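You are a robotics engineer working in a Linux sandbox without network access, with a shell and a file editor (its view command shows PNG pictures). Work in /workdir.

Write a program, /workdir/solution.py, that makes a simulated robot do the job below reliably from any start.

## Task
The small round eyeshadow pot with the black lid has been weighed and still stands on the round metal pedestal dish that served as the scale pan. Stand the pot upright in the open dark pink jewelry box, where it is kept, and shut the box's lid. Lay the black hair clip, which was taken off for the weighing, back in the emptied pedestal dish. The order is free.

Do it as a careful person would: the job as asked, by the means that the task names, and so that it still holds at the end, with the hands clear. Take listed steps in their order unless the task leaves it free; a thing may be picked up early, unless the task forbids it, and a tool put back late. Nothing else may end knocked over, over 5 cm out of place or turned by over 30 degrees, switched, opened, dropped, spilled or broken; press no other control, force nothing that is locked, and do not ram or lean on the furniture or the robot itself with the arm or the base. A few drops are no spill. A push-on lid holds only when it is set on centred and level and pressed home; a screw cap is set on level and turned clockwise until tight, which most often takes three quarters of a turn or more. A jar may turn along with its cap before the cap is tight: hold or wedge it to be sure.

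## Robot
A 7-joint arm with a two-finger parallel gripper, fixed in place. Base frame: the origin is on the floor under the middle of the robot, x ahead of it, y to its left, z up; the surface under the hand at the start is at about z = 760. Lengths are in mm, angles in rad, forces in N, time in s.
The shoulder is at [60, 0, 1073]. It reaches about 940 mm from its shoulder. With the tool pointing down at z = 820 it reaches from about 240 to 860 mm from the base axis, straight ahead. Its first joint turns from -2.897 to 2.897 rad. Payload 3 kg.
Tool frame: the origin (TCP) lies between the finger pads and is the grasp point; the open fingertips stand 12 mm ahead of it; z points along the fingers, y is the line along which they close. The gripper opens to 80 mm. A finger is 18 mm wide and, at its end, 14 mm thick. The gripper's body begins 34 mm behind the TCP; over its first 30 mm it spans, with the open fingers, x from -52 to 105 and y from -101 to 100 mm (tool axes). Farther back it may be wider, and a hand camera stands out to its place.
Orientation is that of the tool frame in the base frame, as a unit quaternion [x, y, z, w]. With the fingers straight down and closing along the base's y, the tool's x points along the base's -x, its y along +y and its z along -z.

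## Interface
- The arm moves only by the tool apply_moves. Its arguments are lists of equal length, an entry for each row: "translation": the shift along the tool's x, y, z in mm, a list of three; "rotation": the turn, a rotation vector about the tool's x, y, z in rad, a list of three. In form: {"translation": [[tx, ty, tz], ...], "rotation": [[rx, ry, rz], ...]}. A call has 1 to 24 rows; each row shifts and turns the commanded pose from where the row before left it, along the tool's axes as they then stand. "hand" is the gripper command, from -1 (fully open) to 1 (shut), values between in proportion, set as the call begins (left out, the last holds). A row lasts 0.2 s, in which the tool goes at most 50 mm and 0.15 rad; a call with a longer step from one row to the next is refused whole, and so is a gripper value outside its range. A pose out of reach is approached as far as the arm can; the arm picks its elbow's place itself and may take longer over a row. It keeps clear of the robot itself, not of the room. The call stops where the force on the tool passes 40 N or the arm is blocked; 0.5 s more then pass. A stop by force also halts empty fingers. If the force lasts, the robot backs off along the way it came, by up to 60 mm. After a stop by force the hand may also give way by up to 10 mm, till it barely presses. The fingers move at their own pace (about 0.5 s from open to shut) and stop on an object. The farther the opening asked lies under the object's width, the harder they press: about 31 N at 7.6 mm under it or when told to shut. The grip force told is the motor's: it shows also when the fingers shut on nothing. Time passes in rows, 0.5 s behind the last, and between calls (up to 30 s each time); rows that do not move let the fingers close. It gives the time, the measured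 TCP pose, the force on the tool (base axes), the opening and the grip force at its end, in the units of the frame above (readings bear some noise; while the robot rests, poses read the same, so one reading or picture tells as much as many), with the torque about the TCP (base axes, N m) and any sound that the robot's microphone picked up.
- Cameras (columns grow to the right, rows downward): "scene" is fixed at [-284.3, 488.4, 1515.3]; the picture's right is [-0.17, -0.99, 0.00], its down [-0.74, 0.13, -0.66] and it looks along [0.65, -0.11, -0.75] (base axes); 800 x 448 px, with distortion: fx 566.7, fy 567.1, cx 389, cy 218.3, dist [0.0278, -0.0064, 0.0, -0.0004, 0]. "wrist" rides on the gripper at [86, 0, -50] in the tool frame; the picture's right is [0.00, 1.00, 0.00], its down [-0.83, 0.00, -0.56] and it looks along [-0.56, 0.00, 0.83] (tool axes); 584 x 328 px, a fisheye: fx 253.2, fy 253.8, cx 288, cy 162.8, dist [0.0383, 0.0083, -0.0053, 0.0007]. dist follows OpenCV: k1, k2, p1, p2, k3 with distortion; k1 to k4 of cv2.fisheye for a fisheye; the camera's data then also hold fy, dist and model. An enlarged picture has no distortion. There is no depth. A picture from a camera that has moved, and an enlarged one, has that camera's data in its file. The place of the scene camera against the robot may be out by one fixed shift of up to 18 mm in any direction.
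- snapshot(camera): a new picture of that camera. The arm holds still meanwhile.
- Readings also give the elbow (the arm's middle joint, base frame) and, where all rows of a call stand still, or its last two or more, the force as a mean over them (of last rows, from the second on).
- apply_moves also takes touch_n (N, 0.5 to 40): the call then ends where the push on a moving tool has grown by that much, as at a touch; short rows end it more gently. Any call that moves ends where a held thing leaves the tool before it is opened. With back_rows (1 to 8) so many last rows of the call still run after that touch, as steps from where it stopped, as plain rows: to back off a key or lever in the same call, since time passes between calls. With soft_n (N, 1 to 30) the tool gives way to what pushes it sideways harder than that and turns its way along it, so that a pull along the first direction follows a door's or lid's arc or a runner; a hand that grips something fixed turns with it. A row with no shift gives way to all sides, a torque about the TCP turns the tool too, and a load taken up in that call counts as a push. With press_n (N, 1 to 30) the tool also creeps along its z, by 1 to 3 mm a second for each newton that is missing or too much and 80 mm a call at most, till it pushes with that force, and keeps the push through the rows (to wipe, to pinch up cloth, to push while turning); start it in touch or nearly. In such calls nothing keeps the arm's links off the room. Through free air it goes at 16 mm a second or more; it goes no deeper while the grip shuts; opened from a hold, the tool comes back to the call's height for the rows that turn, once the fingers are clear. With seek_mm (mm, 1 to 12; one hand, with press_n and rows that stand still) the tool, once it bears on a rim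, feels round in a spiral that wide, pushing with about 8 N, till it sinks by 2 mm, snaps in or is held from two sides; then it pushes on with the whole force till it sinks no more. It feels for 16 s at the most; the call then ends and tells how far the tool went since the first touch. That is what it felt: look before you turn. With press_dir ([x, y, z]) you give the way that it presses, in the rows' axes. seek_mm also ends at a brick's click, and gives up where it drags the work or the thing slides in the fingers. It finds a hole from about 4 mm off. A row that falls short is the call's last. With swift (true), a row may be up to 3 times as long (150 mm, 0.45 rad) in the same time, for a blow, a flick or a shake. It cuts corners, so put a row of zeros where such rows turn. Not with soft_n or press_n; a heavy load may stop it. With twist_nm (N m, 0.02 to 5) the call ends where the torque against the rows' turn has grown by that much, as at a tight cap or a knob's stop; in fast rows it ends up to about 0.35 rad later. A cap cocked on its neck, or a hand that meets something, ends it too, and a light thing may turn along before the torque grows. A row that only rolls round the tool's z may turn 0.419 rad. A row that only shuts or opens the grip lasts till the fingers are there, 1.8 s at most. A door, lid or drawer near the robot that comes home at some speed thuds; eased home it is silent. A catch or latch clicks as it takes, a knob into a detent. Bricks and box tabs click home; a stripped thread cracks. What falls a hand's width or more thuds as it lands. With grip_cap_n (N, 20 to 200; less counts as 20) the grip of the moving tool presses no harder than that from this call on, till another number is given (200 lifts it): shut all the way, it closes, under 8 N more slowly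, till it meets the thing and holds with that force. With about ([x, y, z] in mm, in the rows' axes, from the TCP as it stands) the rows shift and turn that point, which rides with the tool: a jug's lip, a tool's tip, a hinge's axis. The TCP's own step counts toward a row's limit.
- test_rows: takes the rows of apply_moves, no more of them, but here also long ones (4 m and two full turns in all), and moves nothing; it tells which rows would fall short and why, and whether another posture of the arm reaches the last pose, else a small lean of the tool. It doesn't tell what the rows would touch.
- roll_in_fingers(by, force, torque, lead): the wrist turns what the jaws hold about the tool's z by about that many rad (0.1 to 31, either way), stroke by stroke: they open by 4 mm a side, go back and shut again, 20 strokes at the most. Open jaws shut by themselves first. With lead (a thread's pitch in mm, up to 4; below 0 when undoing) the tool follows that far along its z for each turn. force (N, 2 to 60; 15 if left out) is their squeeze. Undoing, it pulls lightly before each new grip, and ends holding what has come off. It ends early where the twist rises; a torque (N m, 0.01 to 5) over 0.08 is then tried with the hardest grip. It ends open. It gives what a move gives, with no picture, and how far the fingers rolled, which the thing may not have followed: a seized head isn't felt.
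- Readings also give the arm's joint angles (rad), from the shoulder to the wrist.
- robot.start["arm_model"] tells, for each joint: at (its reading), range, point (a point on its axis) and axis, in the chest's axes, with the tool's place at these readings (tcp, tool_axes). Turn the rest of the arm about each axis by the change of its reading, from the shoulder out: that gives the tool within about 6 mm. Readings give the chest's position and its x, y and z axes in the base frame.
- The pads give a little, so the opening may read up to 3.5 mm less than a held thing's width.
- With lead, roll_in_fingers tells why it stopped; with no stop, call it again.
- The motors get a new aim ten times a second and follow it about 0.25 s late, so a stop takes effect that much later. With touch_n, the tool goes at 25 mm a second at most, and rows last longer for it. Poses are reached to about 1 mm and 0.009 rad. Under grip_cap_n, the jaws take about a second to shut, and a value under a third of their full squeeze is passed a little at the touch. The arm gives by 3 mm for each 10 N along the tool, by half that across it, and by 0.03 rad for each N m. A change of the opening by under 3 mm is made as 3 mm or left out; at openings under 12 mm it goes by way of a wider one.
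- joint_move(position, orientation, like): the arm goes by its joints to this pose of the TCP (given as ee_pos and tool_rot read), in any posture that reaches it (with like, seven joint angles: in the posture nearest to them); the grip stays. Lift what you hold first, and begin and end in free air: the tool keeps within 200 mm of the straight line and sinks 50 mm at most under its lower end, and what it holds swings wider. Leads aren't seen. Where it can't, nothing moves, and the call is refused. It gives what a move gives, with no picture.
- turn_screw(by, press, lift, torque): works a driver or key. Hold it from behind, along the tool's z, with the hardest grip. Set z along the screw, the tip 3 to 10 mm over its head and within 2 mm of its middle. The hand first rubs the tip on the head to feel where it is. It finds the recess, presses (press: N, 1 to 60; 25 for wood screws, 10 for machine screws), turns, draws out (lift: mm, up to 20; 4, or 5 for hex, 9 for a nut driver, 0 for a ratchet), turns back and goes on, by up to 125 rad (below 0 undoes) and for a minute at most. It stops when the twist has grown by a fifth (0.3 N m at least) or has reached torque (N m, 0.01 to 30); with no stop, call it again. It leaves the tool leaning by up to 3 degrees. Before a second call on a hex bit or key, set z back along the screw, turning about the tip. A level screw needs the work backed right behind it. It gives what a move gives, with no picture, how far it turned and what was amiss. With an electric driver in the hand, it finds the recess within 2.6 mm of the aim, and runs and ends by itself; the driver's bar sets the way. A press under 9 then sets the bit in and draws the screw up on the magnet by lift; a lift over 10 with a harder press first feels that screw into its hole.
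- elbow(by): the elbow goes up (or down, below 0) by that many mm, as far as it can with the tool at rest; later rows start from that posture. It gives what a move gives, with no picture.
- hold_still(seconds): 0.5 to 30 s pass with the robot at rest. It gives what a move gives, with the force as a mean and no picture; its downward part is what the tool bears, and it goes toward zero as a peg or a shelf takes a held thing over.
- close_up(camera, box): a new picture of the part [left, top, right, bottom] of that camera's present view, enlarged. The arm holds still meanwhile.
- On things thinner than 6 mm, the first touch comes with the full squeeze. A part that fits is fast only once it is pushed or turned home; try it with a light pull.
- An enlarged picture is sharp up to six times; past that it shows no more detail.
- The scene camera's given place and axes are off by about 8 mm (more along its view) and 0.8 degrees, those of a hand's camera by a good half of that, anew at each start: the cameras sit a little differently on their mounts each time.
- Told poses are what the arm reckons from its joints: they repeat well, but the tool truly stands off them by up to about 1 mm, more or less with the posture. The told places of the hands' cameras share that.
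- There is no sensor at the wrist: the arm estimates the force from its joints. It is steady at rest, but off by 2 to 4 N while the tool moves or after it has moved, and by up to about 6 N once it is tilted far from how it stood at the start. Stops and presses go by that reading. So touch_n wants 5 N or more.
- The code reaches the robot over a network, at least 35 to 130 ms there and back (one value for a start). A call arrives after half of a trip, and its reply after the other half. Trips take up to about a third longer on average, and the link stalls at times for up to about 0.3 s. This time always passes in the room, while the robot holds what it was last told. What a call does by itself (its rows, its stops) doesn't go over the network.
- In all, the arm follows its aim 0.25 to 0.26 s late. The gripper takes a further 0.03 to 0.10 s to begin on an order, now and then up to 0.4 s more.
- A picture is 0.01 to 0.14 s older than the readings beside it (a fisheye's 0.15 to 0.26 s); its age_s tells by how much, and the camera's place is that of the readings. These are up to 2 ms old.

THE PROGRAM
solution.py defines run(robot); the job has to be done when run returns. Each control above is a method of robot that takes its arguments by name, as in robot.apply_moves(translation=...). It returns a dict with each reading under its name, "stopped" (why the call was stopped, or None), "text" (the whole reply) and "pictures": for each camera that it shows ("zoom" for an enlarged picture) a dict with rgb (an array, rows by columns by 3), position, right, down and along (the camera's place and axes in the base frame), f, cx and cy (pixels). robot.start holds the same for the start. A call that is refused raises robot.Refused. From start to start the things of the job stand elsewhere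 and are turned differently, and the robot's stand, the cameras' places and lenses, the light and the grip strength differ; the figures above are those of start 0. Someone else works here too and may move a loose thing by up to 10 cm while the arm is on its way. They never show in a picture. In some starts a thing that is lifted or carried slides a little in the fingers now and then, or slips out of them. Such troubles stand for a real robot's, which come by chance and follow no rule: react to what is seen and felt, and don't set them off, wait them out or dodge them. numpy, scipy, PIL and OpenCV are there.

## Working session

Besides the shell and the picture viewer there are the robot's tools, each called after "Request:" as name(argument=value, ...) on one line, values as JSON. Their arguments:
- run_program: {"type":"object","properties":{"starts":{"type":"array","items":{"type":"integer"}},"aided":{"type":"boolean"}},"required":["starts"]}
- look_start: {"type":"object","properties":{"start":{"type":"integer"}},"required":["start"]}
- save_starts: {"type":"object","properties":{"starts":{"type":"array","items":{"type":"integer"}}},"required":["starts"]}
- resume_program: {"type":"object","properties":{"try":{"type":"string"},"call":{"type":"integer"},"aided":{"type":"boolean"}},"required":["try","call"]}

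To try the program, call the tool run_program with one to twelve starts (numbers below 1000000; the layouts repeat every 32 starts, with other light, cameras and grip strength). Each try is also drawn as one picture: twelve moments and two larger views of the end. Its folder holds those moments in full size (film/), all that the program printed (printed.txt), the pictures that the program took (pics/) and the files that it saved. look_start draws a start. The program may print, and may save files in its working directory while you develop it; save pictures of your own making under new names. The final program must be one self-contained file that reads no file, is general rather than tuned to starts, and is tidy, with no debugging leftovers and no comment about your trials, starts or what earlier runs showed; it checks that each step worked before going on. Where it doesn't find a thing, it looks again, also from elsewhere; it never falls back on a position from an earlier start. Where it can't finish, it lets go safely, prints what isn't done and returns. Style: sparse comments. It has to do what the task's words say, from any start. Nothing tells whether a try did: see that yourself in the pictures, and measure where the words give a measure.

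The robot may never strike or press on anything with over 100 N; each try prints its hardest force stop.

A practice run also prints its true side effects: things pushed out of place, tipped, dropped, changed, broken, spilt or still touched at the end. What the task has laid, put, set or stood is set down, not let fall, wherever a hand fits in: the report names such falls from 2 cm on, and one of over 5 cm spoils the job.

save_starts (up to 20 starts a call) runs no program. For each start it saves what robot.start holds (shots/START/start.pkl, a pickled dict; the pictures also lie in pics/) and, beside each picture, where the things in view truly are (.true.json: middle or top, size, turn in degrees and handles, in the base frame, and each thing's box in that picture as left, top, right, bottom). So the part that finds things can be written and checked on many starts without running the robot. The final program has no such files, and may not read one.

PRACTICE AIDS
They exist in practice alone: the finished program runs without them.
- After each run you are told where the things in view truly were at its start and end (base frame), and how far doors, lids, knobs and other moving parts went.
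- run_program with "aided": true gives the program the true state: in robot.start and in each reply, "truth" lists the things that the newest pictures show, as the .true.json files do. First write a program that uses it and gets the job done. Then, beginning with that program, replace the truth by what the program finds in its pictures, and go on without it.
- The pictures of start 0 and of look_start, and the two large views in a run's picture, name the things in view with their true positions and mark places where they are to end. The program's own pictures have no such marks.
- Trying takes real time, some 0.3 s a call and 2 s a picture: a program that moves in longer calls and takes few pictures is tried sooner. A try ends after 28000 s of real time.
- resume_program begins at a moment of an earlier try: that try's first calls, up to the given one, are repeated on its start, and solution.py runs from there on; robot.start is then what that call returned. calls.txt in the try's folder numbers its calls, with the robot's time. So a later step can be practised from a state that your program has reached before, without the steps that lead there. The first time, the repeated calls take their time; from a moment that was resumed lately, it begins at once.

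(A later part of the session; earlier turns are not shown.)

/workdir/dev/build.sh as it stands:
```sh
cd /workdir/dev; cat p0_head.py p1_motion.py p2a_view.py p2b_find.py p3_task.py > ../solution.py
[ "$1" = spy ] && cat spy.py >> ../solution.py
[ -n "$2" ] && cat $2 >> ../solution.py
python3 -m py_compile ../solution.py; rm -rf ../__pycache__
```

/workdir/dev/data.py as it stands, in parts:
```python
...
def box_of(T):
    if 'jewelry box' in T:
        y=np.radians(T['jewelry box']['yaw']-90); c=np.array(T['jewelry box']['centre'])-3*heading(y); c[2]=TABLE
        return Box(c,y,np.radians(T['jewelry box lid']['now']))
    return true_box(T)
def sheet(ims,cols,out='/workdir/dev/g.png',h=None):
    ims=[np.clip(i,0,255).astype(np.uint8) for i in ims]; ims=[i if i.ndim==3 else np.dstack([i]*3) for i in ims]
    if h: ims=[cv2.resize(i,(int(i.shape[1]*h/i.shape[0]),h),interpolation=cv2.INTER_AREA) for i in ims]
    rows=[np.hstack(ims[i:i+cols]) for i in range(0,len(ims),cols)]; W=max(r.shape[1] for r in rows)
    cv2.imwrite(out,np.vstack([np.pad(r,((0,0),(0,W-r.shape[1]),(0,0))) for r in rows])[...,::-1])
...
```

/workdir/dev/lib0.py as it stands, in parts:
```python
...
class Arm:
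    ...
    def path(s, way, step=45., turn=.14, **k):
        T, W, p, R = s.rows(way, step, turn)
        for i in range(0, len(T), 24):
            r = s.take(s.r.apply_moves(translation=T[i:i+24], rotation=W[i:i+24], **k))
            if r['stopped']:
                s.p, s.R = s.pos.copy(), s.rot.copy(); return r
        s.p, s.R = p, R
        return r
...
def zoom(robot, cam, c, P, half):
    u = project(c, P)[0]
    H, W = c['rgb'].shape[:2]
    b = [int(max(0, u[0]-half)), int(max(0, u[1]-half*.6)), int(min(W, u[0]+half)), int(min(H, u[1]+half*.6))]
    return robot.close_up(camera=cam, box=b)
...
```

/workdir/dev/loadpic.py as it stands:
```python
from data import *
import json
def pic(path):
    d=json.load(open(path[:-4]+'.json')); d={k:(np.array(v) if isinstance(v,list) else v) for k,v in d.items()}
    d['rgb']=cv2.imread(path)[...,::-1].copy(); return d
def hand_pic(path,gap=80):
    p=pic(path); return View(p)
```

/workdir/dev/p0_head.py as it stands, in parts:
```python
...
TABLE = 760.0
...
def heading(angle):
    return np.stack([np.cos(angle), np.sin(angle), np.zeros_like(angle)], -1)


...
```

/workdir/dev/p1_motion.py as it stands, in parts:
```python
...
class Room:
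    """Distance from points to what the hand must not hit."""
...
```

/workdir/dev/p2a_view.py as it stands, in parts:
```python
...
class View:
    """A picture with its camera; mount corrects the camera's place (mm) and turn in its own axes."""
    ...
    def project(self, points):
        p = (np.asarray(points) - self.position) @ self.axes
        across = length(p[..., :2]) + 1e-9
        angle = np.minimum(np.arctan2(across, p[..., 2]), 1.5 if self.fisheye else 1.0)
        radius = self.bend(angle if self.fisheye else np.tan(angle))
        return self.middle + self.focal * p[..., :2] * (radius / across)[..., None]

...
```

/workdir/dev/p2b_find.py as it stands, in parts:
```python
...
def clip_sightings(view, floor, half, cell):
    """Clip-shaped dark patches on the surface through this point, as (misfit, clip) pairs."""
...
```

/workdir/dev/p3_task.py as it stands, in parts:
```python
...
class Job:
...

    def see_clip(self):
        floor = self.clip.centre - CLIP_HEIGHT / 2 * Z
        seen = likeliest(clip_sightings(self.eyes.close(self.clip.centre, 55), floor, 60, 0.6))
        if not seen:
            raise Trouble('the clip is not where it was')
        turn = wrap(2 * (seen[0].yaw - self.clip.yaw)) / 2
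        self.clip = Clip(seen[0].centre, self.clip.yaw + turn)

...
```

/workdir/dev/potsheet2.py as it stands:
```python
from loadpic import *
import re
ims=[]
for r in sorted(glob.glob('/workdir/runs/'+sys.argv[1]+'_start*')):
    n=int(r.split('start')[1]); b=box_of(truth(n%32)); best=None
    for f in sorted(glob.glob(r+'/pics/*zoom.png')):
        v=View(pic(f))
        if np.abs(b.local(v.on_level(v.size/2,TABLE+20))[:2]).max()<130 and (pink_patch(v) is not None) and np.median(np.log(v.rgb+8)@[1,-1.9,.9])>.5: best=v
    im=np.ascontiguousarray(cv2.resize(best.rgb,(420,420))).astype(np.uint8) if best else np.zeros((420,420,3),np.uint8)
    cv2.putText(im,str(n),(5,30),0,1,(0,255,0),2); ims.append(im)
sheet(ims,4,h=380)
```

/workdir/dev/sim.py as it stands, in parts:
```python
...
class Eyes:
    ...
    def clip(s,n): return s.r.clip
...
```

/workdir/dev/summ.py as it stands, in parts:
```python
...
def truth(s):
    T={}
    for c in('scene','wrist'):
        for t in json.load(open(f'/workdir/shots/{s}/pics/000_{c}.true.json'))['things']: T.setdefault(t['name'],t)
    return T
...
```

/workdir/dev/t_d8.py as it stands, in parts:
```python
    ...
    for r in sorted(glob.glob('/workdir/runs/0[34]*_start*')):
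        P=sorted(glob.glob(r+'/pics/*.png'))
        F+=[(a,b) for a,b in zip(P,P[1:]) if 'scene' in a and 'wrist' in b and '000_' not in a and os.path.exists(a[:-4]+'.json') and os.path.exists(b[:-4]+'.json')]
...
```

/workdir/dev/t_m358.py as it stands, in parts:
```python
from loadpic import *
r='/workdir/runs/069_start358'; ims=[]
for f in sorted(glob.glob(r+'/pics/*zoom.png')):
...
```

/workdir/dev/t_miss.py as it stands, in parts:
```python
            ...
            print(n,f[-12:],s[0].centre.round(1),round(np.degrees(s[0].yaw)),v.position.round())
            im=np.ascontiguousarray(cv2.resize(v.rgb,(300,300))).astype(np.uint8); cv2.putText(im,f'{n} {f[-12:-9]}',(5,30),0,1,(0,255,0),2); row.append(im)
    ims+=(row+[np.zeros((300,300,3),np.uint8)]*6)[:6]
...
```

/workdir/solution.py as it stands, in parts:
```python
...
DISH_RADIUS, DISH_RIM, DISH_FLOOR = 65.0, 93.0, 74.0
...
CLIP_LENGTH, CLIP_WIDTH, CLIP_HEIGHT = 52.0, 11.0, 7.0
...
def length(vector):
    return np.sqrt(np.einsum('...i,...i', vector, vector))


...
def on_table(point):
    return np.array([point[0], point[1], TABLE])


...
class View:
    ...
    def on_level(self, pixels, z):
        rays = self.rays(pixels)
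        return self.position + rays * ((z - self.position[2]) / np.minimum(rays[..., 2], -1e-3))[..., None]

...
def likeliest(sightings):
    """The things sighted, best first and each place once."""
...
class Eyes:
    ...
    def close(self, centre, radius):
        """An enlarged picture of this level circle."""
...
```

View /workdir/dev/g.png

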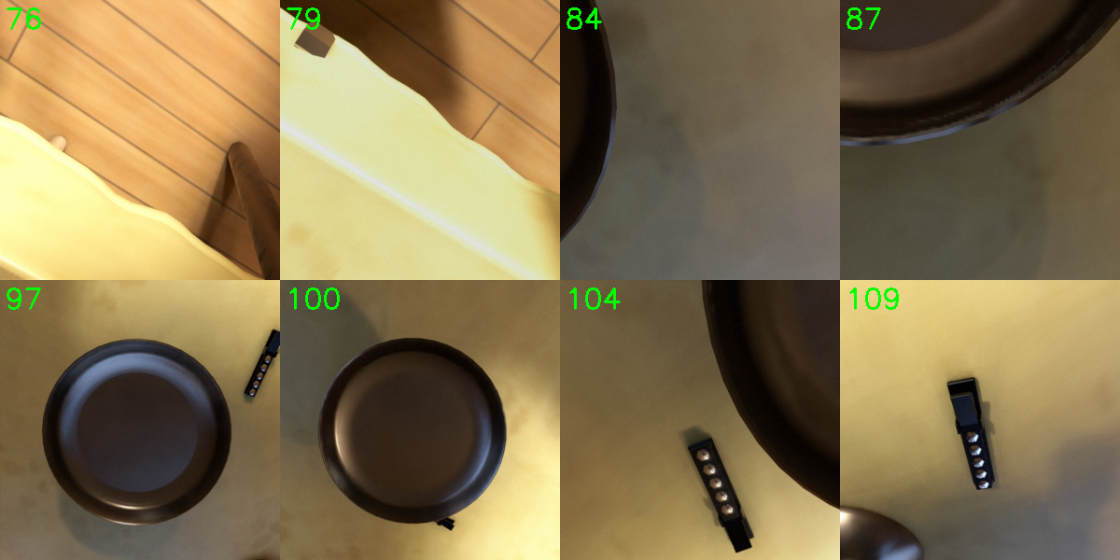

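```bash
cd /workdir/dev; cat > t_m358b.py <<'E'
from loadpic import *
r='/workdir/runs/069_start358'
T=truth(358%32); dish=np.array([415,472,760.]); room=Room(replace(box_of(T),lid=0.),dish)
def blocked(v,p): return room(v.position+np.linspace(.05,.9,24)[:,None]*(p-v.position)).min().round(1)
for f in sorted(glob.glob(r+'/pics/*.png')):
    k=int(os.path.basename(f)[:3])
    if 70<k<84 and 'zoom' not in f:
        v=View(pic(f))
        for m,c in sorted(clip_sightings(v,TABLE*Z+500*heading(1.1),560,1.5),key=lambda p:p[0])[:5]: print(os.path.basename(f),round(m,2),c.centre.round(),round(np.degrees(c.yaw)),'ray clear',blocked(v,c.centre))
v=View(pic(r+'/pics/084_zoom.png'))
for dx in (-20,-10,0,10,20):
  for dy in (-30,-15,0,15):
    for m,c in clip_sightings(v,np.array([451+dx,571+dy,760.]),60,.6): print('84',dx,dy,round(m,2),c.centre.round(),round(np.degrees(c.yaw)),v.project(c.centre).round(),v.size,blocked(v,c.centre))
E
sed -i '1a import os' t_m358b.py; python3 t_m358b.py
```

```text
073_scene.png 1.77 [160. 366. 764.] 113 ray clear 75.7
073_scene.png 1.8 [350. 414. 764.] 90 ray clear 47.8
073_scene.png 1.86 [160. 365. 764.] 113 ray clear 75.7
073_scene.png 1.92 [160. 365. 764.] 112 ray clear 75.7
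073_scene.png 1.97 [350. 413. 764.] 90 ray clear 47.8
081_wrist.png 1.29 [463. 570. 764.] 28 ray clear -5.9
081_wrist.png 1.81 [546. 526. 764.] 118 ray clear -5.4
84 0 -30 1.91 [457. 529. 764.] 6 [ 63. 249.] [584 584] -10.5
84 0 -15 1.91 [457. 529. 764.] 6 [ 63. 249.] [584 584] -10.5
84 0 0 1.93 [457. 529. 764.] 6 [ 63. 249.] [584 584] -10.5
```

```bash
cd /workdir/dev; cp p3_task.py bak9_p3.py; python3 - <<'E'
s=open('p3_task.py').read()
def rep(a,b):
    global s
    assert s.count(a)==1,(a,s.count(a))
    s=s.replace(a,b)
rep("""    def see_clip(self):
        floor = self.clip.centre - CLIP_HEIGHT / 2 * Z
        seen = likeliest(clip_sightings(self.eyes.close(self.clip.centre, 55), floor, 60, 0.6))
""","""    def behind_dish(self, view, point):
        \"\"\"Whether the dish hides this point, so that a dark patch there is only the dish's own wall.\"\"\"
        crossing = on_table(view.on_level(view.project(point), TABLE + DISH_RIM))
        return point[2] < TABLE + DISH_FLOOR and length(crossing - self.room.dish) < DISH_RADIUS

    def see_clip(self):
        view, floor = self.eyes.close(self.clip.centre, 55), self.clip.centre - CLIP_HEIGHT / 2 * Z
        seen = likeliest(pair for pair in clip_sightings(view, floor, 60, 0.6)
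                         if not self.behind_dish(view, pair[1].centre))
""")
open('p3_task.py','w').write(s)
E
bash build.sh; awk 'length>118' ../solution.py; md5sum ../solution.py
cat > t_bd.py <<'E'
import sys; sys.path.insert(0,'/workdir'); sys.dont_write_bytecode=True
from loadpic import pic
import solution as S, numpy as np, types
def test(run,f,dish,floor):
    j=types.SimpleNamespace(room=S.Room(None,np.array([*dish,760.]))); v=S.View(pic(f'/workdir/runs/{run}/pics/{f}_zoom.png'))
    print(run,f,[(c.centre.round(),bool(S.Job.behind_dish(j,v,c.centre))) for m,c in S.clip_sightings(v,np.array(floor,float),60,.6)][:1])
test('069_start358','084',(415,472),(451,571,760))
test('069_start358','109',(415,472),(311,525,760))
test('069_start354','104',(540,-55),(443,-25,760))
test('069_start354','107',(540,-55),(443,-25,760))
E
python3 t_bd.py
```

```text
85e6be5f79bf74540d46cf9dc513d043  ../solution.py
069_start358 084 [(array([457., 529., 764.]), True)]
069_start358 109 [(array([310., 526., 764.]), False)]
069_start354 104 [(array([443., -25., 764.]), False)]
069_start354 107 [(array([441., -25., 764.]), False)]
```

Request:
run_program(starts=[360,361,362,363,364,365,366,367,368,369,370,371])

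```text
start 360: the program ran to its end; ended at 156 s after 80 calls; force stops 0; side effects: none; picture: runs/070_start360/film.png
truly, at the start (base frame, mm): eyeshadow pot middle [494.0, 341.0, 844.0], turned -45.0 degrees; case top [147.0, 585.0, 765.0], turned 169.0 degrees; jewelry box lid middle [131.0, 500.0, 910.0], turned to 100.0 degrees (shut 0.0, open 100.0); hair clip middle [298.0, 387.0, 764.0], turned -39.0 degrees; clip stand top [494.0, 341.0, 834.0], turned -45.0 degrees; eyeshadow pot lid middle [494.0, 341.0, 854.0], turned -45.0 degrees; pedestal dish middle [494.0, 341.0, 807.0], turned -45.0 degrees; mirror head middle [774.0, 539.0, 1088.0], turned to -0.0 degrees (shut 0.0, open 180.0); black hair clip arm middle [298.0, 387.0, 766.0], turned to -0.0 degrees (shut 0.0, open 24.0)
truly, at the end (base frame, mm): jewelry box lid middle [147.0, 586.0, 854.0], turned to -0.0 degrees (shut 0.0, open 100.0); hair clip middle [496.0, 337.0, 838.0], turned -39.0 degrees; clip stand top [494.0, 341.0, 834.0], turned -45.0 degrees; black hair clip arm middle [496.0, 337.0, 840.0], turned to -0.0 degrees (shut 0.0, open 24.0); pedestal dish middle [494.0, 341.0, 807.0], turned -45.0 degrees; mirror head middle [774.0, 539.0, 1088.0], turned to -0.0 degrees (shut 0.0, open 180.0); mirror light knob middle [730.0, 489.0, 790.0], turned to 0.0 degrees (shut 0.0, open 120.0); bangle middle [557.0, 588.0, 765.0], turned -45.0 degrees; paper tissue middle [766.0, 389.0, 762.0], its own corners [[679.0, 394.0, 762.0], [723.0, 311.0, 760.0], [856.0, 381.0, 760.0], [808.0, 468.0, 760.0]], 100% lying open; swatch card middle [760.0, 251.0, 760.0], turned -39.0 degrees; makeup mirror middle [774.0, 539.0, 929.0], turned -45.0 degrees
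truly, parts that move: jewelry box lid turns from 0 (shut) to 100 (open) degrees: 100 at the start, -0 to 100 on the way, -0 at the end; mirror head turns from 0 (shut) to 180 (open) degrees: -0 at the start, -0 to -0 on the way, -0 at the end; black hair clip arm turns from 0 (shut) to 24 (open) degrees: -0 at the start, -0 to -0 on the way, -0 at the end; mirror light knob turns from 0 (shut) to 120 (open) degrees: 0 at the start, 0 to 0 on the way, 0 at the end; palette lid turns from 0 (shut) to 135 (open) degrees: -0 at the start, -0 to -0 on the way, -0 at the end

start 361: the program ran to its end; ended at 141 s after 70 calls; force stops 0; side effects: none; picture: runs/070_start361/film.png
truly, at the start (base frame, mm): eyeshadow pot middle [573.0, 40.0, 844.0], turned -90.0 degrees; case top [448.0, 412.0, 765.0], turned -95.0 degrees; jewelry box lid middle [534.0, 405.0, 910.0], turned to 100.0 degrees (shut 0.0, open 100.0); hair clip middle [457.0, 201.0, 764.0], turned 114.0 degrees; clip stand top [573.0, 40.0, 834.0], turned -90.0 degrees; eyeshadow pot lid middle [573.0, 40.0, 854.0], turned -90.0 degrees; pedestal dish middle [573.0, 40.0, 807.0], turned -90.0 degrees
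truly, at the end (base frame, mm): jewelry box lid middle [448.0, 412.0, 854.0], turned to -0.0 degrees (shut 0.0, open 100.0); hair clip middle [575.0, 37.0, 838.0], turned 114.0 degrees; clip stand top [573.0, 40.0, 834.0], turned -90.0 degrees; black hair clip arm middle [575.0, 37.0, 840.0], turned to -0.0 degrees (shut 0.0, open 24.0); pedestal dish middle [573.0, 40.0, 807.0], turned -90.0 degrees; mirror head middle [878.0, -116.0, 1088.0], turned to -0.0 degrees (shut 0.0, open 180.0); bangle middle [793.0, 170.0, 765.0], turned -90.0 degrees; mirror light knob middle [812.0, -121.0, 790.0], turned to 0.0 degrees (shut 0.0, open 120.0); makeup mirror middle [878.0, -116.0, 929.0], turned -90.0 degrees; paper tissue middle [767.0, -217.0, 762.0], its own corners [[709.0, -152.0, 762.0], [681.0, -241.0, 760.0], [824.0, -286.0, 760.0], [852.0, -190.0, 760.0]], 100% lying open
truly, parts that move: jewelry box lid turns from 0 (shut) to 100 (open) degrees: 100 at the start, -0 to 100 on the way, -0 at the end; black hair clip arm turns from 0 (shut) to 24 (open) degrees: -0 at the start, -0 to -0 on the way, -0 at the end; mirror head turns from 0 (shut) to 180 (open) degrees: -0 at the start, -0 to -0 on the way, -0 at the end; mirror light knob turns from 0 (shut) to 120 (open) degrees: 0 at the start, 0 to 0 on the way, 0 at the end; gold hair clip arm turns from 0 (shut) to 24 (open) degrees: -0 at the start, -0 to -0 on the way, -0 at the end

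start 362: the program ran to its end; ended at 221 s after 111 calls; force stops 0; side effects: none; picture: runs/070_start362/film.png
truly, at the start (base frame, mm): eyeshadow pot middle [375.0, 503.0, 844.0], turned -45.0 degrees; case top [47.0, 757.0, 765.0], turned -151.0 degrees; jewelry box lid middle [88.0, 681.0, 910.0], turned to 100.0 degrees (shut 0.0, open 100.0); hair clip middle [163.0, 461.0, 764.0], turned 53.0 degrees; clip stand top [375.0, 503.0, 834.0], turned -45.0 degrees; eyeshadow pot lid middle [375.0, 503.0, 854.0], turned -45.0 degrees; mirror head middle [703.0, 610.0, 1088.0], turned to -0.0 degrees (shut 0.0, open 180.0)
truly, at the end (base frame, mm): jewelry box lid middle [47.0, 757.0, 854.0], turned to -0.0 degrees (shut 0.0, open 100.0); hair clip middle [374.0, 500.0, 838.0], turned 4.0 degrees; clip stand top [375.0, 503.0, 834.0], turned -45.0 degrees; black hair clip arm middle [374.0, 500.0, 840.0], turned to -0.0 degrees (shut 0.0, open 24.0); pedestal dish middle [375.0, 503.0, 807.0], turned -45.0 degrees; mirror head middle [703.0, 610.0, 1088.0], turned to -0.0 degrees (shut 0.0, open 180.0); bangle middle [439.0, 750.0, 765.0], turned -45.0 degrees; mirror light knob middle [660.0, 559.0, 790.0], turned to 0.0 degrees (shut 0.0, open 120.0); makeup mirror middle [703.0, 610.0, 929.0], turned -45.0 degrees; paper tissue middle [696.0, 460.0, 762.0], its own corners [[609.0, 464.0, 762.0], [652.0, 382.0, 760.0], [785.0, 452.0, 760.0], [737.0, 539.0, 760.0]], 100% lying open
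truly, parts that move: jewelry box lid turns from 0 (shut) to 100 (open) degrees: 100 at the start, -0 to 100 on the way, -0 at the end; mirror head turns from 0 (shut) to 180 (open) degrees: -0 at the start, -0 to -0 on the way, -0 at the end; black hair clip arm turns from 0 (shut) to 24 (open) degrees: -0 at the start, -0 to -0 on the way, -0 at the end; mirror light knob turns from 0 (shut) to 120 (open) degrees: 0 at the start, 0 to 0 on the way, 0 at the end; gold hair clip arm turns from 0 (shut) to 24 (open) degrees: -0 at the start, -0 to -0 on the way, -0 at the end
lay_clip: the fingers did not get hold of the thing
lay_clip: the arm stopped on its way (stopped in row 4: the held thing left the tool; the commanded pose is now the measured one)

start 363: the program ran to its end; ended at 148 s after 69 calls; force stops 0; side effects: none; picture: runs/070_start363/film.png
truly, at the start (base frame, mm): eyeshadow pot middle [540.0, -60.0, 844.0], turned -90.0 degrees; case top [470.0, 418.0, 765.0], turned 68.0 degrees; jewelry box lid middle [389.0, 450.0, 910.0], turned to 100.0 degrees (shut 0.0, open 100.0); hair clip middle [434.0, 180.0, 764.0], turned -54.0 degrees; clip stand top [540.0, -60.0, 834.0], turned -90.0 degrees; eyeshadow pot lid middle [540.0, -60.0, 854.0], turned -90.0 degrees
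truly, at the end (base frame, mm): jewelry box lid middle [470.0, 418.0, 854.0], turned to -0.0 degrees (shut 0.0, open 100.0); hair clip middle [541.0, -61.0, 838.0], turned -54.0 degrees; clip stand top [540.0, -60.0, 834.0], turned -90.0 degrees; black hair clip arm middle [541.0, -61.0, 840.0], turned to -0.0 degrees (shut 0.0, open 24.0); pedestal dish middle [540.0, -60.0, 807.0], turned -90.0 degrees; mirror head middle [878.0, -116.0, 1088.0], turned to -0.0 degrees (shut 0.0, open 180.0); mirror light knob middle [812.0, -121.0, 790.0], turned to 0.0 degrees (shut 0.0, open 120.0); bangle middle [760.0, 70.0, 765.0], turned -90.0 degrees; paper tissue middle [767.0, -217.0, 762.0], its own corners [[709.0, -152.0, 762.0], [681.0, -241.0, 760.0], [824.0, -286.0, 760.0], [852.0, -190.0, 760.0]], 100% lying open; swatch card middle [665.0, -310.0, 760.0], turned -84.0 degrees; makeup mirror middle [878.0, -116.0, 929.0], turned -90.0 degrees
truly, parts that move: jewelry box lid turns from 0 (shut) to 100 (open) degrees: 100 at the start, -0 to 100 on the way, -0 at the end; black hair clip arm turns from 0 (shut) to 24 (open) degrees: -0 at the start, -0 to -0 on the way, -0 at the end; mirror head turns from 0 (shut) to 180 (open) degrees: -0 at the start, -0 to -0 on the way, -0 at the end; mirror light knob turns from 0 (shut) to 120 (open) degrees: 0 at the start, 0 to 0 on the way, 0 at the end; palette lid turns from 0 (shut) to 135 (open) degrees: -0 at the start, -0 to -0 on the way, -0 at the end

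start 364: the program ran to its end; ended at 131 s after 70 calls; force stops 0; side effects: none; picture: runs/070_start364/film.png
truly, at the start (base frame, mm): eyeshadow pot middle [380.0, 384.0, 844.0], turned -45.0 degrees; case top [252.0, 601.0, 765.0], turned -26.0 degrees; jewelry box lid middle [289.0, 679.0, 910.0], turned to 100.0 degrees (shut 0.0, open 100.0); hair clip middle [149.0, 511.0, 764.0], turned 68.0 degrees; clip stand top [380.0, 384.0, 834.0], turned -45.0 degrees
truly, at the end (base frame, mm): jewelry box lid middle [252.0, 601.0, 854.0], turned to -0.0 degrees (shut 0.0, open 100.0); hair clip middle [378.0, 384.0, 838.0], turned 53.0 degrees; clip stand top [380.0, 384.0, 834.0], turned -45.0 degrees; black hair clip arm middle [378.0, 384.0, 840.0], turned to -0.0 degrees (shut 0.0, open 24.0); pedestal dish middle [380.0, 384.0, 807.0], turned -45.0 degrees; jewelry box middle [250.0, 598.0, 802.0], turned -26.0 degrees; mirror head middle [703.0, 539.0, 1088.0], turned to -0.0 degrees (shut 0.0, open 180.0); bangle middle [443.0, 631.0, 765.0], turned -45.0 degrees; mirror light knob middle [660.0, 489.0, 790.0], turned to 0.0 degrees (shut 0.0, open 120.0); paper tissue middle [696.0, 389.0, 762.0], its own corners [[609.0, 394.0, 762.0], [652.0, 311.0, 760.0], [785.0, 381.0, 760.0], [737.0, 468.0, 760.0]], 100% lying open; makeup mirror middle [703.0, 539.0, 929.0], turned -45.0 degrees; swatch card middle [689.0, 251.0, 760.0], turned -39.0 degrees
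truly, parts that move: jewelry box lid turns from 0 (shut) to 100 (open) degrees: 100 at the start, -0 to 100 on the way, -0 at the end; mirror head turns from 0 (shut) to 180 (open) degrees: -0 at the start, -0 to -0 on the way, -0 at the end; black hair clip arm turns from 0 (shut) to 24 (open) degrees: -0 at the start, -0 to -0 on the way, -0 at the end; mirror light knob turns from 0 (shut) to 120 (open) degrees: 0 at the start, 0 to 0 on the way, 0 at the end; gold hair clip arm turns from 0 (shut) to 24 (open) degrees: -0 at the start, -0 to -0 on the way, -0 at the end; silver hair clip arm turns from 0 (shut) to 24 (open) degrees: -0 at the start, -0 to -0 on the way, -0 at the end

start 365: the program ran to its end; ended at 140 s after 74 calls; force stops 0; side effects: none; picture: runs/070_start365/film.png
truly, at the start (base frame, mm): eyeshadow pot middle [421.0, 414.0, 844.0], turned -45.0 degrees; case top [129.0, 639.0, 765.0], turned 95.0 degrees; jewelry box lid middle [43.0, 632.0, 910.0], turned to 100.0 degrees (shut 0.0, open 100.0); hair clip middle [282.0, 391.0, 764.0], turned 40.0 degrees; clip stand top [421.0, 414.0, 834.0], turned -45.0 degrees; eyeshadow pot lid middle [421.0, 414.0, 854.0], turned -45.0 degrees; pedestal dish middle [421.0, 414.0, 807.0], turned -45.0 degrees; black hair clip arm middle [282.0, 391.0, 766.0], turned to -0.0 degrees (shut 0.0, open 24.0)
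truly, at the end (base frame, mm): jewelry box lid middle [129.0, 639.0, 854.0], turned to -0.0 degrees (shut 0.0, open 100.0); hair clip middle [419.0, 411.0, 838.0], turned 39.0 degrees; clip stand top [421.0, 414.0, 834.0], turned -45.0 degrees; black hair clip arm middle [419.0, 410.0, 840.0], turned to -0.0 degrees (shut 0.0, open 24.0); pedestal dish middle [421.0, 414.0, 807.0], turned -45.0 degrees; bangle middle [484.0, 661.0, 765.0], turned -45.0 degrees; paper tissue middle [731.0, 425.0, 762.0], its own corners [[644.0, 429.0, 762.0], [687.0, 347.0, 760.0], [820.0, 417.0, 760.0], [772.0, 504.0, 760.0]], 100% lying open; makeup mirror middle [738.0, 575.0, 929.0], turned -45.0 degrees; swatch card middle [724.0, 287.0, 760.0], turned -39.0 degrees; jewelry box middle [132.0, 639.0, 802.0], turned 95.0 degrees
truly, parts that move: jewelry box lid turns from 0 (shut) to 100 (open) degrees: 100 at the start, -0 to 100 on the way, -0 at the end; black hair clip arm turns from 0 (shut) to 24 (open) degrees: -0 at the start, -0 to -0 on the way, -0 at the end; mirror light knob turns from 0 (shut) to 120 (open) degrees: 0 at the start, 0 to 0 on the way, 0 at the end

start 366: the program ran to its end; ended at 174 s after 91 calls; force stops 0; side effects: none; picture: runs/070_start366/film.png
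truly, at the start (base frame, mm): eyeshadow pot middle [385.0, 378.0, 844.0], turned -45.0 degrees; case top [179.0, 680.0, 765.0], turned -40.0 degrees; jewelry box lid middle [235.0, 747.0, 910.0], turned to 100.0 degrees (shut 0.0, open 100.0); hair clip middle [227.0, 513.0, 764.0], turned -88.0 degrees; clip stand top [385.0, 378.0, 834.0], turned -45.0 degrees; eyeshadow pot lid middle [385.0, 378.0, 854.0], turned -45.0 degrees; pedestal dish middle [385.0, 378.0, 807.0], turned -45.0 degrees; mirror head middle [703.0, 539.0, 1088.0], turned to -0.0 degrees (shut 0.0, open 180.0)
truly, at the end (base frame, mm): jewelry box lid middle [179.0, 680.0, 854.0], turned to -0.0 degrees (shut 0.0, open 100.0); hair clip middle [385.0, 375.0, 838.0], turned -65.0 degrees; clip stand top [385.0, 378.0, 834.0], turned -45.0 degrees; black hair clip arm middle [385.0, 376.0, 840.0], turned to -0.0 degrees (shut 0.0, open 24.0); pedestal dish middle [385.0, 378.0, 807.0], turned -45.0 degrees; mirror head middle [703.0, 539.0, 1088.0], turned to -0.0 degrees (shut 0.0, open 180.0); bangle middle [449.0, 626.0, 765.0], turned -45.0 degrees; mirror light knob middle [660.0, 489.0, 790.0], turned to 0.0 degrees (shut 0.0, open 120.0); paper tissue middle [696.0, 389.0, 762.0], its own corners [[608.0, 394.0, 762.0], [652.0, 311.0, 760.0], [785.0, 381.0, 760.0], [737.0, 468.0, 760.0]], 100% lying open; makeup mirror middle [703.0, 539.0, 929.0], turned -45.0 degrees; swatch card middle [689.0, 251.0, 760.0], turned -39.0 degrees; jewelry box middle [177.0, 678.0, 802.0], turned -40.0 degrees
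truly, parts that move: jewelry box lid turns from 0 (shut) to 100 (open) degrees: 100 at the start, -0 to 100 on the way, -0 at the end; mirror head turns from 0 (shut) to 180 (open) degrees: -0 at the start, -0 to -0 on the way, -0 at the end; black hair clip arm turns from 0 (shut) to 24 (open) degrees: -0 at the start, -0 to -0 on the way, -0 at the end; mirror light knob turns from 0 (shut) to 120 (open) degrees: 0 at the start, 0 to 0 on the way, 0 at the end; palette lid turns from 0 (shut) to 135 (open) degrees: -0 at the start, -0 to -0 on the way, -0 at the end; gold hair clip arm turns from 0 (shut) to 24 (open) degrees: -0 at the start, -0 to -0 on the way, -0 at the end
lay_clip: the fingers did not get hold of the thing

start 367: the program ran to its end; ended at 248 s after 117 calls; force stops 0; side effects: none; picture: runs/070_start367/film.png
truly, at the start (base frame, mm): eyeshadow pot middle [443.0, 391.0, 844.0], turned -45.0 degrees; jewelry box lid middle [191.0, 630.0, 910.0], turned to 100.0 degrees (shut 0.0, open 100.0); hair clip middle [161.0, 571.0, 764.0], turned -26.0 degrees; clip stand top [443.0, 391.0, 834.0], turned -45.0 degrees; eyeshadow pot lid middle [443.0, 391.0, 854.0], turned -45.0 degrees; pedestal dish middle [443.0, 391.0, 807.0], turned -45.0 degrees; black hair clip arm middle [161.0, 571.0, 766.0], turned to -0.0 degrees (shut 0.0, open 24.0)
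truly, at the end (base frame, mm): jewelry box lid middle [207.0, 715.0, 854.0], turned to -0.0 degrees (shut 0.0, open 100.0); hair clip middle [440.0, 388.0, 838.0], turned -127.0 degrees; clip stand top [443.0, 391.0, 834.0], turned -45.0 degrees; black hair clip arm middle [440.0, 388.0, 840.0], turned to -0.0 degrees (shut 0.0, open 24.0); pedestal dish middle [443.0, 391.0, 807.0], turned -45.0 degrees; bangle middle [507.0, 639.0, 765.0], turned -45.0 degrees; mirror light knob middle [695.0, 524.0, 790.0], turned to 0.0 degrees (shut 0.0, open 120.0); paper tissue middle [731.0, 425.0, 762.0], its own corners [[644.0, 429.0, 762.0], [688.0, 346.0, 760.0], [820.0, 416.0, 760.0], [772.0, 503.0, 760.0]], 100% lying open; swatch card middle [725.0, 287.0, 760.0], turned -39.0 degrees; makeup mirror middle [738.0, 574.0, 929.0], turned -45.0 degrees
truly, parts that move: jewelry box lid turns from 0 (shut) to 100 (open) degrees: 100 at the start, -0 to 100 on the way, -0 at the end; black hair clip arm turns from 0 (shut) to 24 (open) degrees: -0 at the start, -0 to -0 on the way, -0 at the end; mirror head turns from 0 (shut) to 180 (open) degrees: -0 at the start, -0 to -0 on the way, -0 at the end; mirror light knob turns from 0 (shut) to 120 (open) degrees: 0 at the start, 0 to 0 on the way, 0 at the end; palette lid turns from 0 (shut) to 135 (open) degrees: -0 at the start, -0 to -0 on the way, -0 at the end; gold hair clip arm turns from 0 (shut) to 24 (open) degrees: -0 at the start, -0 to -0 on the way, -0 at the end
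stow_pot: the arm stopped on its way (stopped in row 7: the held thing left the tool; the commanded pose is now the measured one)
stow_pot: the thing slipped out of the fingers

start 368: the program ran to its end; ended at 175 s after 94 calls; force stops 2, the hardest at 40 N; side effects: none; picture: runs/070_start368/film.png
truly, at the start (base frame, mm): eyeshadow pot middle [440.0, 324.0, 844.0], turned -45.0 degrees; case top [69.0, 563.0, 765.0], turned 10.0 degrees; jewelry box lid middle [55.0, 648.0, 910.0], turned to 100.0 degrees (shut 0.0, open 100.0); hair clip middle [296.0, 419.0, 764.0], turned -120.0 degrees; clip stand top [440.0, 324.0, 834.0], turned -45.0 degrees; eyeshadow pot lid middle [440.0, 324.0, 854.0], turned -45.0 degrees; pedestal dish middle [440.0, 324.0, 807.0], turned -45.0 degrees; mirror head middle [738.0, 504.0, 1088.0], turned to -0.0 degrees (shut 0.0, open 180.0); black hair clip arm middle [296.0, 419.0, 766.0], turned to -0.0 degrees (shut 0.0, open 24.0); bangle middle [503.0, 571.0, 765.0], turned -45.0 degrees
truly, at the end (base frame, mm): jewelry box lid middle [69.0, 563.0, 854.0], turned to -0.0 degrees (shut 0.0, open 100.0); hair clip middle [440.0, 327.0, 838.0], turned -99.0 degrees; clip stand top [440.0, 324.0, 834.0], turned -45.0 degrees; black hair clip arm middle [440.0, 327.0, 840.0], turned to -0.0 degrees (shut 0.0, open 24.0); pedestal dish middle [440.0, 324.0, 807.0], turned -45.0 degrees; mirror head middle [738.0, 504.0, 1088.0], turned to -0.0 degrees (shut 0.0, open 180.0); bangle middle [503.0, 571.0, 765.0], turned -45.0 degrees; mirror light knob middle [695.0, 453.0, 790.0], turned to 0.0 degrees (shut 0.0, open 120.0); paper tissue middle [731.0, 354.0, 762.0], its own corners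 [[644.0, 358.0, 762.0], [688.0, 276.0, 760.0], [820.0, 346.0, 760.0], [772.0, 433.0, 760.0]], 100% lying open; swatch card middle [725.0, 216.0, 760.0], turned -39.0 degrees; makeup mirror middle [738.0, 503.0, 929.0], turned -45.0 degrees
truly, parts that move: jewelry box lid turns from 0 (shut) to 100 (open) degrees: 100 at the start, 0 to 100 on the way, -0 at the end; mirror head turns from 0 (shut) to 180 (open) degrees: -0 at the start, -0 to -0 on the way, -0 at the end; black hair clip arm turns from 0 (shut) to 24 (open) degrees: -0 at the start, -0 to -0 on the way, -0 at the end; mirror light knob turns from 0 (shut) to 120 (open) degrees: 0 at the start, 0 to 0 on the way, 0 at the end; palette lid turns from 0 (shut) to 135 (open) degrees: -0 at the start, -0 to -0 on the way, -0 at the end
lay_clip: the fingers did not get hold of the thing

start 369: the program ran to its end; ended at 172 s after 92 calls; force stops 0; side effects: none; picture: runs/070_start369/film.png
truly, at the start (base frame, mm): eyeshadow pot middle [454.0, 440.0, 844.0], turned -45.0 degrees; case top [202.0, 663.0, 765.0], turned -61.0 degrees; jewelry box lid middle [278.0, 705.0, 910.0], turned to 100.0 degrees (shut 0.0, open 100.0); hair clip middle [295.0, 429.0, 764.0], turned -139.0 degrees; clip stand top [454.0, 440.0, 834.0], turned -45.0 degrees
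truly, at the end (base frame, mm): jewelry box lid middle [202.0, 663.0, 854.0], turned to -0.0 degrees (shut 0.0, open 100.0); hair clip middle [456.0, 440.0, 838.0], turned -156.0 degrees; clip stand top [454.0, 440.0, 834.0], turned -45.0 degrees; black hair clip arm middle [456.0, 441.0, 840.0], turned to -0.0 degrees (shut 0.0, open 24.0); pedestal dish middle [454.0, 440.0, 807.0], turned -45.0 degrees; mirror head middle [773.0, 539.0, 1088.0], turned to -0.0 degrees (shut 0.0, open 180.0); bangle middle [517.0, 688.0, 765.0], turned -45.0 degrees; makeup mirror middle [773.0, 539.0, 929.0], turned -45.0 degrees; paper tissue middle [766.0, 390.0, 762.0], its own corners [[679.0, 394.0, 762.0], [723.0, 311.0, 760.0], [856.0, 381.0, 760.0], [807.0, 468.0, 760.0]], 100% lying open; jewelry box middle [199.0, 662.0, 802.0], turned -61.0 degrees
truly, parts that move: jewelry box lid turns from 0 (shut) to 100 (open) degrees: 100 at the start, -0 to 100 on the way, -0 at the end; black hair clip arm turns from 0 (shut) to 24 (open) degrees: -0 at the start, -0 to -0 on the way, -0 at the end; mirror head turns from 0 (shut) to 180 (open) degrees: -0 at the start, -0 to -0 on the way, -0 at the end; mirror light knob turns from 0 (shut) to 120 (open) degrees: 0 at the start, 0 to 0 on the way, 0 at the end; gold hair clip arm turns from 0 (shut) to 24 (open) degrees: -0 at the start, -0 to -0 on the way, -0 at the end; silver hair clip arm turns from 0 (shut) to 24 (open) degrees: -0 at the start, -0 to -0 on the way, -0 at the end
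lay_clip: the fingers did not get hold of the thing

start 370: the program ran to its end; ended at 183 s after 91 calls; force stops 0; side effects: none; picture: runs/070_start370/film.png
truly, at the start (base frame, mm): eyeshadow pot middle [418.0, 417.0, 844.0], turned -45.0 degrees; case top [230.0, 708.0, 765.0], turned -131.0 degrees; jewelry box lid middle [295.0, 651.0, 910.0], turned to 100.0 degrees (shut 0.0, open 100.0); hair clip middle [70.0, 597.0, 764.0], turned 51.0 degrees; clip stand top [418.0, 417.0, 834.0], turned -45.0 degrees; eyeshadow pot lid middle [418.0, 417.0, 854.0], turned -45.0 degrees; pedestal dish middle [418.0, 417.0, 807.0], turned -45.0 degrees
truly, at the end (base frame, mm): jewelry box lid middle [229.0, 708.0, 854.0], turned to -0.0 degrees (shut 0.0, open 100.0); hair clip middle [417.0, 416.0, 838.0], turned 51.0 degrees; clip stand top [418.0, 417.0, 834.0], turned -45.0 degrees; black hair clip arm middle [417.0, 416.0, 840.0], turned to -0.0 degrees (shut 0.0, open 24.0); pedestal dish middle [418.0, 417.0, 807.0], turned -45.0 degrees; mirror head middle [738.0, 575.0, 1088.0], turned to -0.0 degrees (shut 0.0, open 180.0); bangle middle [481.0, 664.0, 765.0], turned -45.0 degrees; mirror light knob middle [695.0, 524.0, 790.0], turned to 0.0 degrees (shut 0.0, open 120.0); paper tissue middle [731.0, 425.0, 762.0], its own corners [[644.0, 429.0, 762.0], [687.0, 347.0, 760.0], [820.0, 417.0, 760.0], [772.0, 504.0, 760.0]], 100% lying open; makeup mirror middle [738.0, 575.0, 929.0], turned -45.0 degrees; jewelry box middle [227.0, 710.0, 802.0], turned -131.0 degrees; swatch card middle [724.0, 287.0, 760.0], turned -39.0 degrees
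truly, parts that move: jewelry box lid turns from 0 (shut) to 100 (open) degrees: 100 at the start, -0 to 100 on the way, -0 at the end; black hair clip arm turns from 0 (shut) to 24 (open) degrees: -0 at the start, -0 to -0 on the way, -0 at the end; mirror head turns from 0 (shut) to 180 (open) degrees: -0 at the start, -0 to -0 on the way, -0 at the end; mirror light knob turns from 0 (shut) to 120 (open) degrees: 0 at the start, 0 to 0 on the way, 0 at the end; gold hair clip arm turns from 0 (shut) to 24 (open) degrees: -0 at the start, -0 to -0 on the way, -0 at the end; palette lid turns from 0 (shut) to 135 (open) degrees: -0 at the start, -0 to -0 on the way, -0 at the end
stow_pot: the thing slipped out of the fingers
stow_pot: the arm stopped on its way (stopped in row 5: the held thing left the tool; the commanded pose is now the measured one)

start 371: the program ran to its end; ended at 156 s after 76 calls; force stops 0; side effects: none; picture: runs/070_start371/film.png
truly, at the start (base frame, mm): eyeshadow pot middle [512.0, 90.0, 844.0], turned -90.0 degrees; case top [470.0, 620.0, 765.0], turned 170.0 degrees; jewelry box lid middle [455.0, 535.0, 910.0], turned to 100.0 degrees (shut 0.0, open 100.0); hair clip middle [495.0, 322.0, 764.0], turned 109.0 degrees; clip stand top [512.0, 90.0, 834.0], turned -90.0 degrees; eyeshadow pot lid middle [512.0, 90.0, 854.0], turned -90.0 degrees; pedestal dish middle [512.0, 90.0, 807.0], turned -90.0 degrees; black hair clip arm middle [495.0, 322.0, 766.0], turned to -0.0 degrees (shut 0.0, open 24.0)
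truly, at the end (base frame, mm): jewelry box lid middle [470.0, 620.0, 854.0], turned to -0.0 degrees (shut 0.0, open 100.0); hair clip middle [511.0, 88.0, 838.0], turned 95.0 degrees; clip stand top [512.0, 90.0, 834.0], turned -90.0 degrees; black hair clip arm middle [511.0, 87.0, 840.0], turned to -0.0 degrees (shut 0.0, open 24.0); pedestal dish middle [512.0, 90.0, 807.0], turned -90.0 degrees; bangle middle [732.0, 220.0, 765.0], turned -90.0 degrees; mirror head middle [878.0, -66.0, 1088.0], turned to -0.0 degrees (shut 0.0, open 180.0); mirror light knob middle [812.0, -71.0, 790.0], turned to 0.0 degrees (shut 0.0, open 120.0)
truly, parts that move: jewelry box lid turns from 0 (shut) to 100 (open) degrees: 100 at the start, -0 to 100 on the way, -0 at the end; black hair clip arm turns from 0 (shut) to 24 (open) degrees: -0 at the start, -0 to -0 on the way, -0 at the end; mirror head turns from 0 (shut) to 180 (open) degrees: -0 at the start, -0 to -0 on the way, -0 at the end; mirror light knob turns from 0 (shut) to 120 (open) degrees: 0 at the start, 0 to 0 on the way, 0 at the end
```

```bash
cd /workdir/dev; md5sum ../solution.py ../runs/070_start360/solution.py; python3 potsheet2.py 070; cp g.png pots070.png
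cat > t_miss2.py <<'E'
from loadpic import *
ims=[]
for n in (362,366,368,369):
    r=f'/workdir/runs/070_start{n}'
    fs=sorted(glob.glob(r+'/pics/*zoom.png')); row=[]
    for f in fs:
        v=View(pic(f)); c=v.on_level(v.size/2,TABLE+3.5)
        if int(f[-12:-9])>55 and v.position[2]<1060 and np.median(np.log(v.rgb+8)@[1,-1.9,.9])<.5:
            s=likeliest(clip_sightings(v,on_table(c),60,0.6))
            print(n,f[-12:],'looks at',c[:2].round(),[(x.centre[:2].round(1),round(np.degrees(x.yaw))) for x in s[:1]],v.position.round())
            im=np.ascontiguousarray(cv2.resize(v.rgb,(300,300))).astype(np.uint8); cv2.putText(im,f'{n} {f[-12:-9]}',(5,30),0,1,(0,255,0),2); row.append(im)
    ims+=(row+[np.zeros((300,300,3),np.uint8)]*8)[:8]
sheet(ims,8,h=200)
E
python3 t_miss2.py; awk '{printf "%s:%s:%s ",$1,$2,substr($4,1,5)}' ../runs/070_start368/calls.txt; echo; cat ../runs/070_start368/printed.txt
```

```text
85e6be5f79bf74540d46cf9dc513d043  ../solution.py
85e6be5f79bf74540d46cf9dc513d043  ../runs/070_start360/solution.py
362 079_zoom.png looks at [158. 475.] [(array([165.8, 461.5]), 53)] [171. 397. 982.]
362 083_zoom.png looks at [156. 453.] [(array([166.1, 459. ]), 53)] [110. 391. 925.]
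362 100_zoom.png looks at [249. 449.] [(array([250. , 431.1]), 48)] [322. 422. 984.]
362 104_zoom.png looks at [241. 422.] [(array([252.1, 426.4]), 49)] [191. 365. 928.]
362 120_zoom.png looks at [247. 445.] [(array([250.5, 429.2]), 48)] [307. 395. 983.]
362 123_zoom.png looks at [241. 420.] [(array([251.4, 424.6]), 49)] [190. 363. 927.]
362 130_zoom.png looks at [382. 506.] [] [288. 494. 941.]
366 073_zoom.png looks at [221. 508.] [(array([235.1, 511.6]), 92)] [182. 440. 984.]
366 077_zoom.png looks at [227. 501.] [(array([234.3, 517.9]), 90)] [230. 420. 910.]
366 094_zoom.png looks at [262. 428.] [(array([247.7, 433.1]), 94)] [335. 454. 984.]
366 098_zoom.png looks at [253. 420.] [(array([258.8, 431.6]), 94)] [282. 356. 946.]
366 105_zoom.png looks at [376. 400.] [] [413. 309. 960.]
368 074_zoom.png looks at [160. 499.] [] [172. 421. 983.]
368 079_zoom.png looks at [293. 413.] [(array([293.9, 420.6]), 60)] [254. 345. 983.]
368 082_zoom.png looks at [293. 415.] [(array([293. , 419.3]), 60)] [282. 347. 945.]
368 099_zoom.png looks at [303. 420.] [(array([295.1, 418.7]), 81)] [381. 420. 983.]
368 103_zoom.png looks at [297. 434.] [(array([296.7, 421.4]), 82)] [308. 514. 909.]
368 110_zoom.png looks at [436. 306.] [] [453. 416. 924.]
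369 075_zoom.png looks at [288. 443.] [(array([294.6, 430.5]), 41)] [215. 415. 983.]
369 079_zoom.png looks at [290. 421.] [(array([294.9, 430.8]), 41)] [232. 371. 927.]
369 096_zoom.png looks at [364. 429.] [(array([364.1, 417.5]), 43)] [352. 354. 984.]
369 100_zoom.png looks at [371. 419.] [(array([369.3, 415.3]), 43)] [382. 424. 952.]
369 107_zoom.png looks at [438. 427.] [] [508. 461. 974.]
1:0.1:snaps 2:0.1:snaps 3:0.7:snaps 4:0.8:snaps 5:6.2:apply 6:6.2:snaps 7:11.6:apply 8:11.7:close 9:13.5:apply 10:13.5:close 11:17.7:apply 12:17.8:close 13:21.1:apply 14:21.2:close 15:26.2:apply 16:26.3:snaps 17:31.6:apply 18:31.7:close 19:34.0:apply 20:36.1:apply 21:36.1:close 22:39.9:apply 23:42.5:apply 24:43.9:apply 25:45.6:apply 26:51.3:apply 27:51.4:snaps 28:56.6:apply 29:59.2:apply 30:60.5:apply 31:63.3:apply 32:63.4:close 33:69.0:apply 34:69.0:snaps 35:70.8:apply 36:72.5:apply 37:72.6:snaps 38:75.5:apply 39:75.6:snaps 40:78.8:apply 41:85.7:apply 42:87.5:apply 43:88.7:apply 44:93.6:apply 45:93.7:snaps 46:96.6:apply 47:96.7:snaps 48:100.1:apply 49:102.0:apply 50:103.0:apply 51:103.9:apply 52:104.9:apply 53:107.0:apply 54:108.2:apply 55:108.2:snaps 56:108.3:snaps 57:110.5:apply 58:110.6:close 59:113.1:apply 60:113.2:snaps 61:115.9:apply 62:116.0:close 63:117.6:apply 64:119.4:apply 65:119.4:close 66:124.5:apply 67:127.6:apply 68:128.5:apply 69:129.8:apply 70:132.6:apply 71:134.4:apply 72:136.9:apply 73:136.9:close 74:141.1:apply 75:141.2:close 76:141.3:snaps 77:141.4:snaps 78:144.5:apply 79:144.5:close 80:146.0:apply 81:149.4:apply 82:149.5:close 83:154.5:apply 84:157.3:apply 85:158.6:apply 86:160.4:apply 87:164.2:apply 88:164.2:close 89:166.8:apply 90:169.7:apply 91:171.1:apply 92:172.8:apply 93:175.3:apply 94:175.4:close 
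lay_clip: the fingers did not get hold of the thing
```

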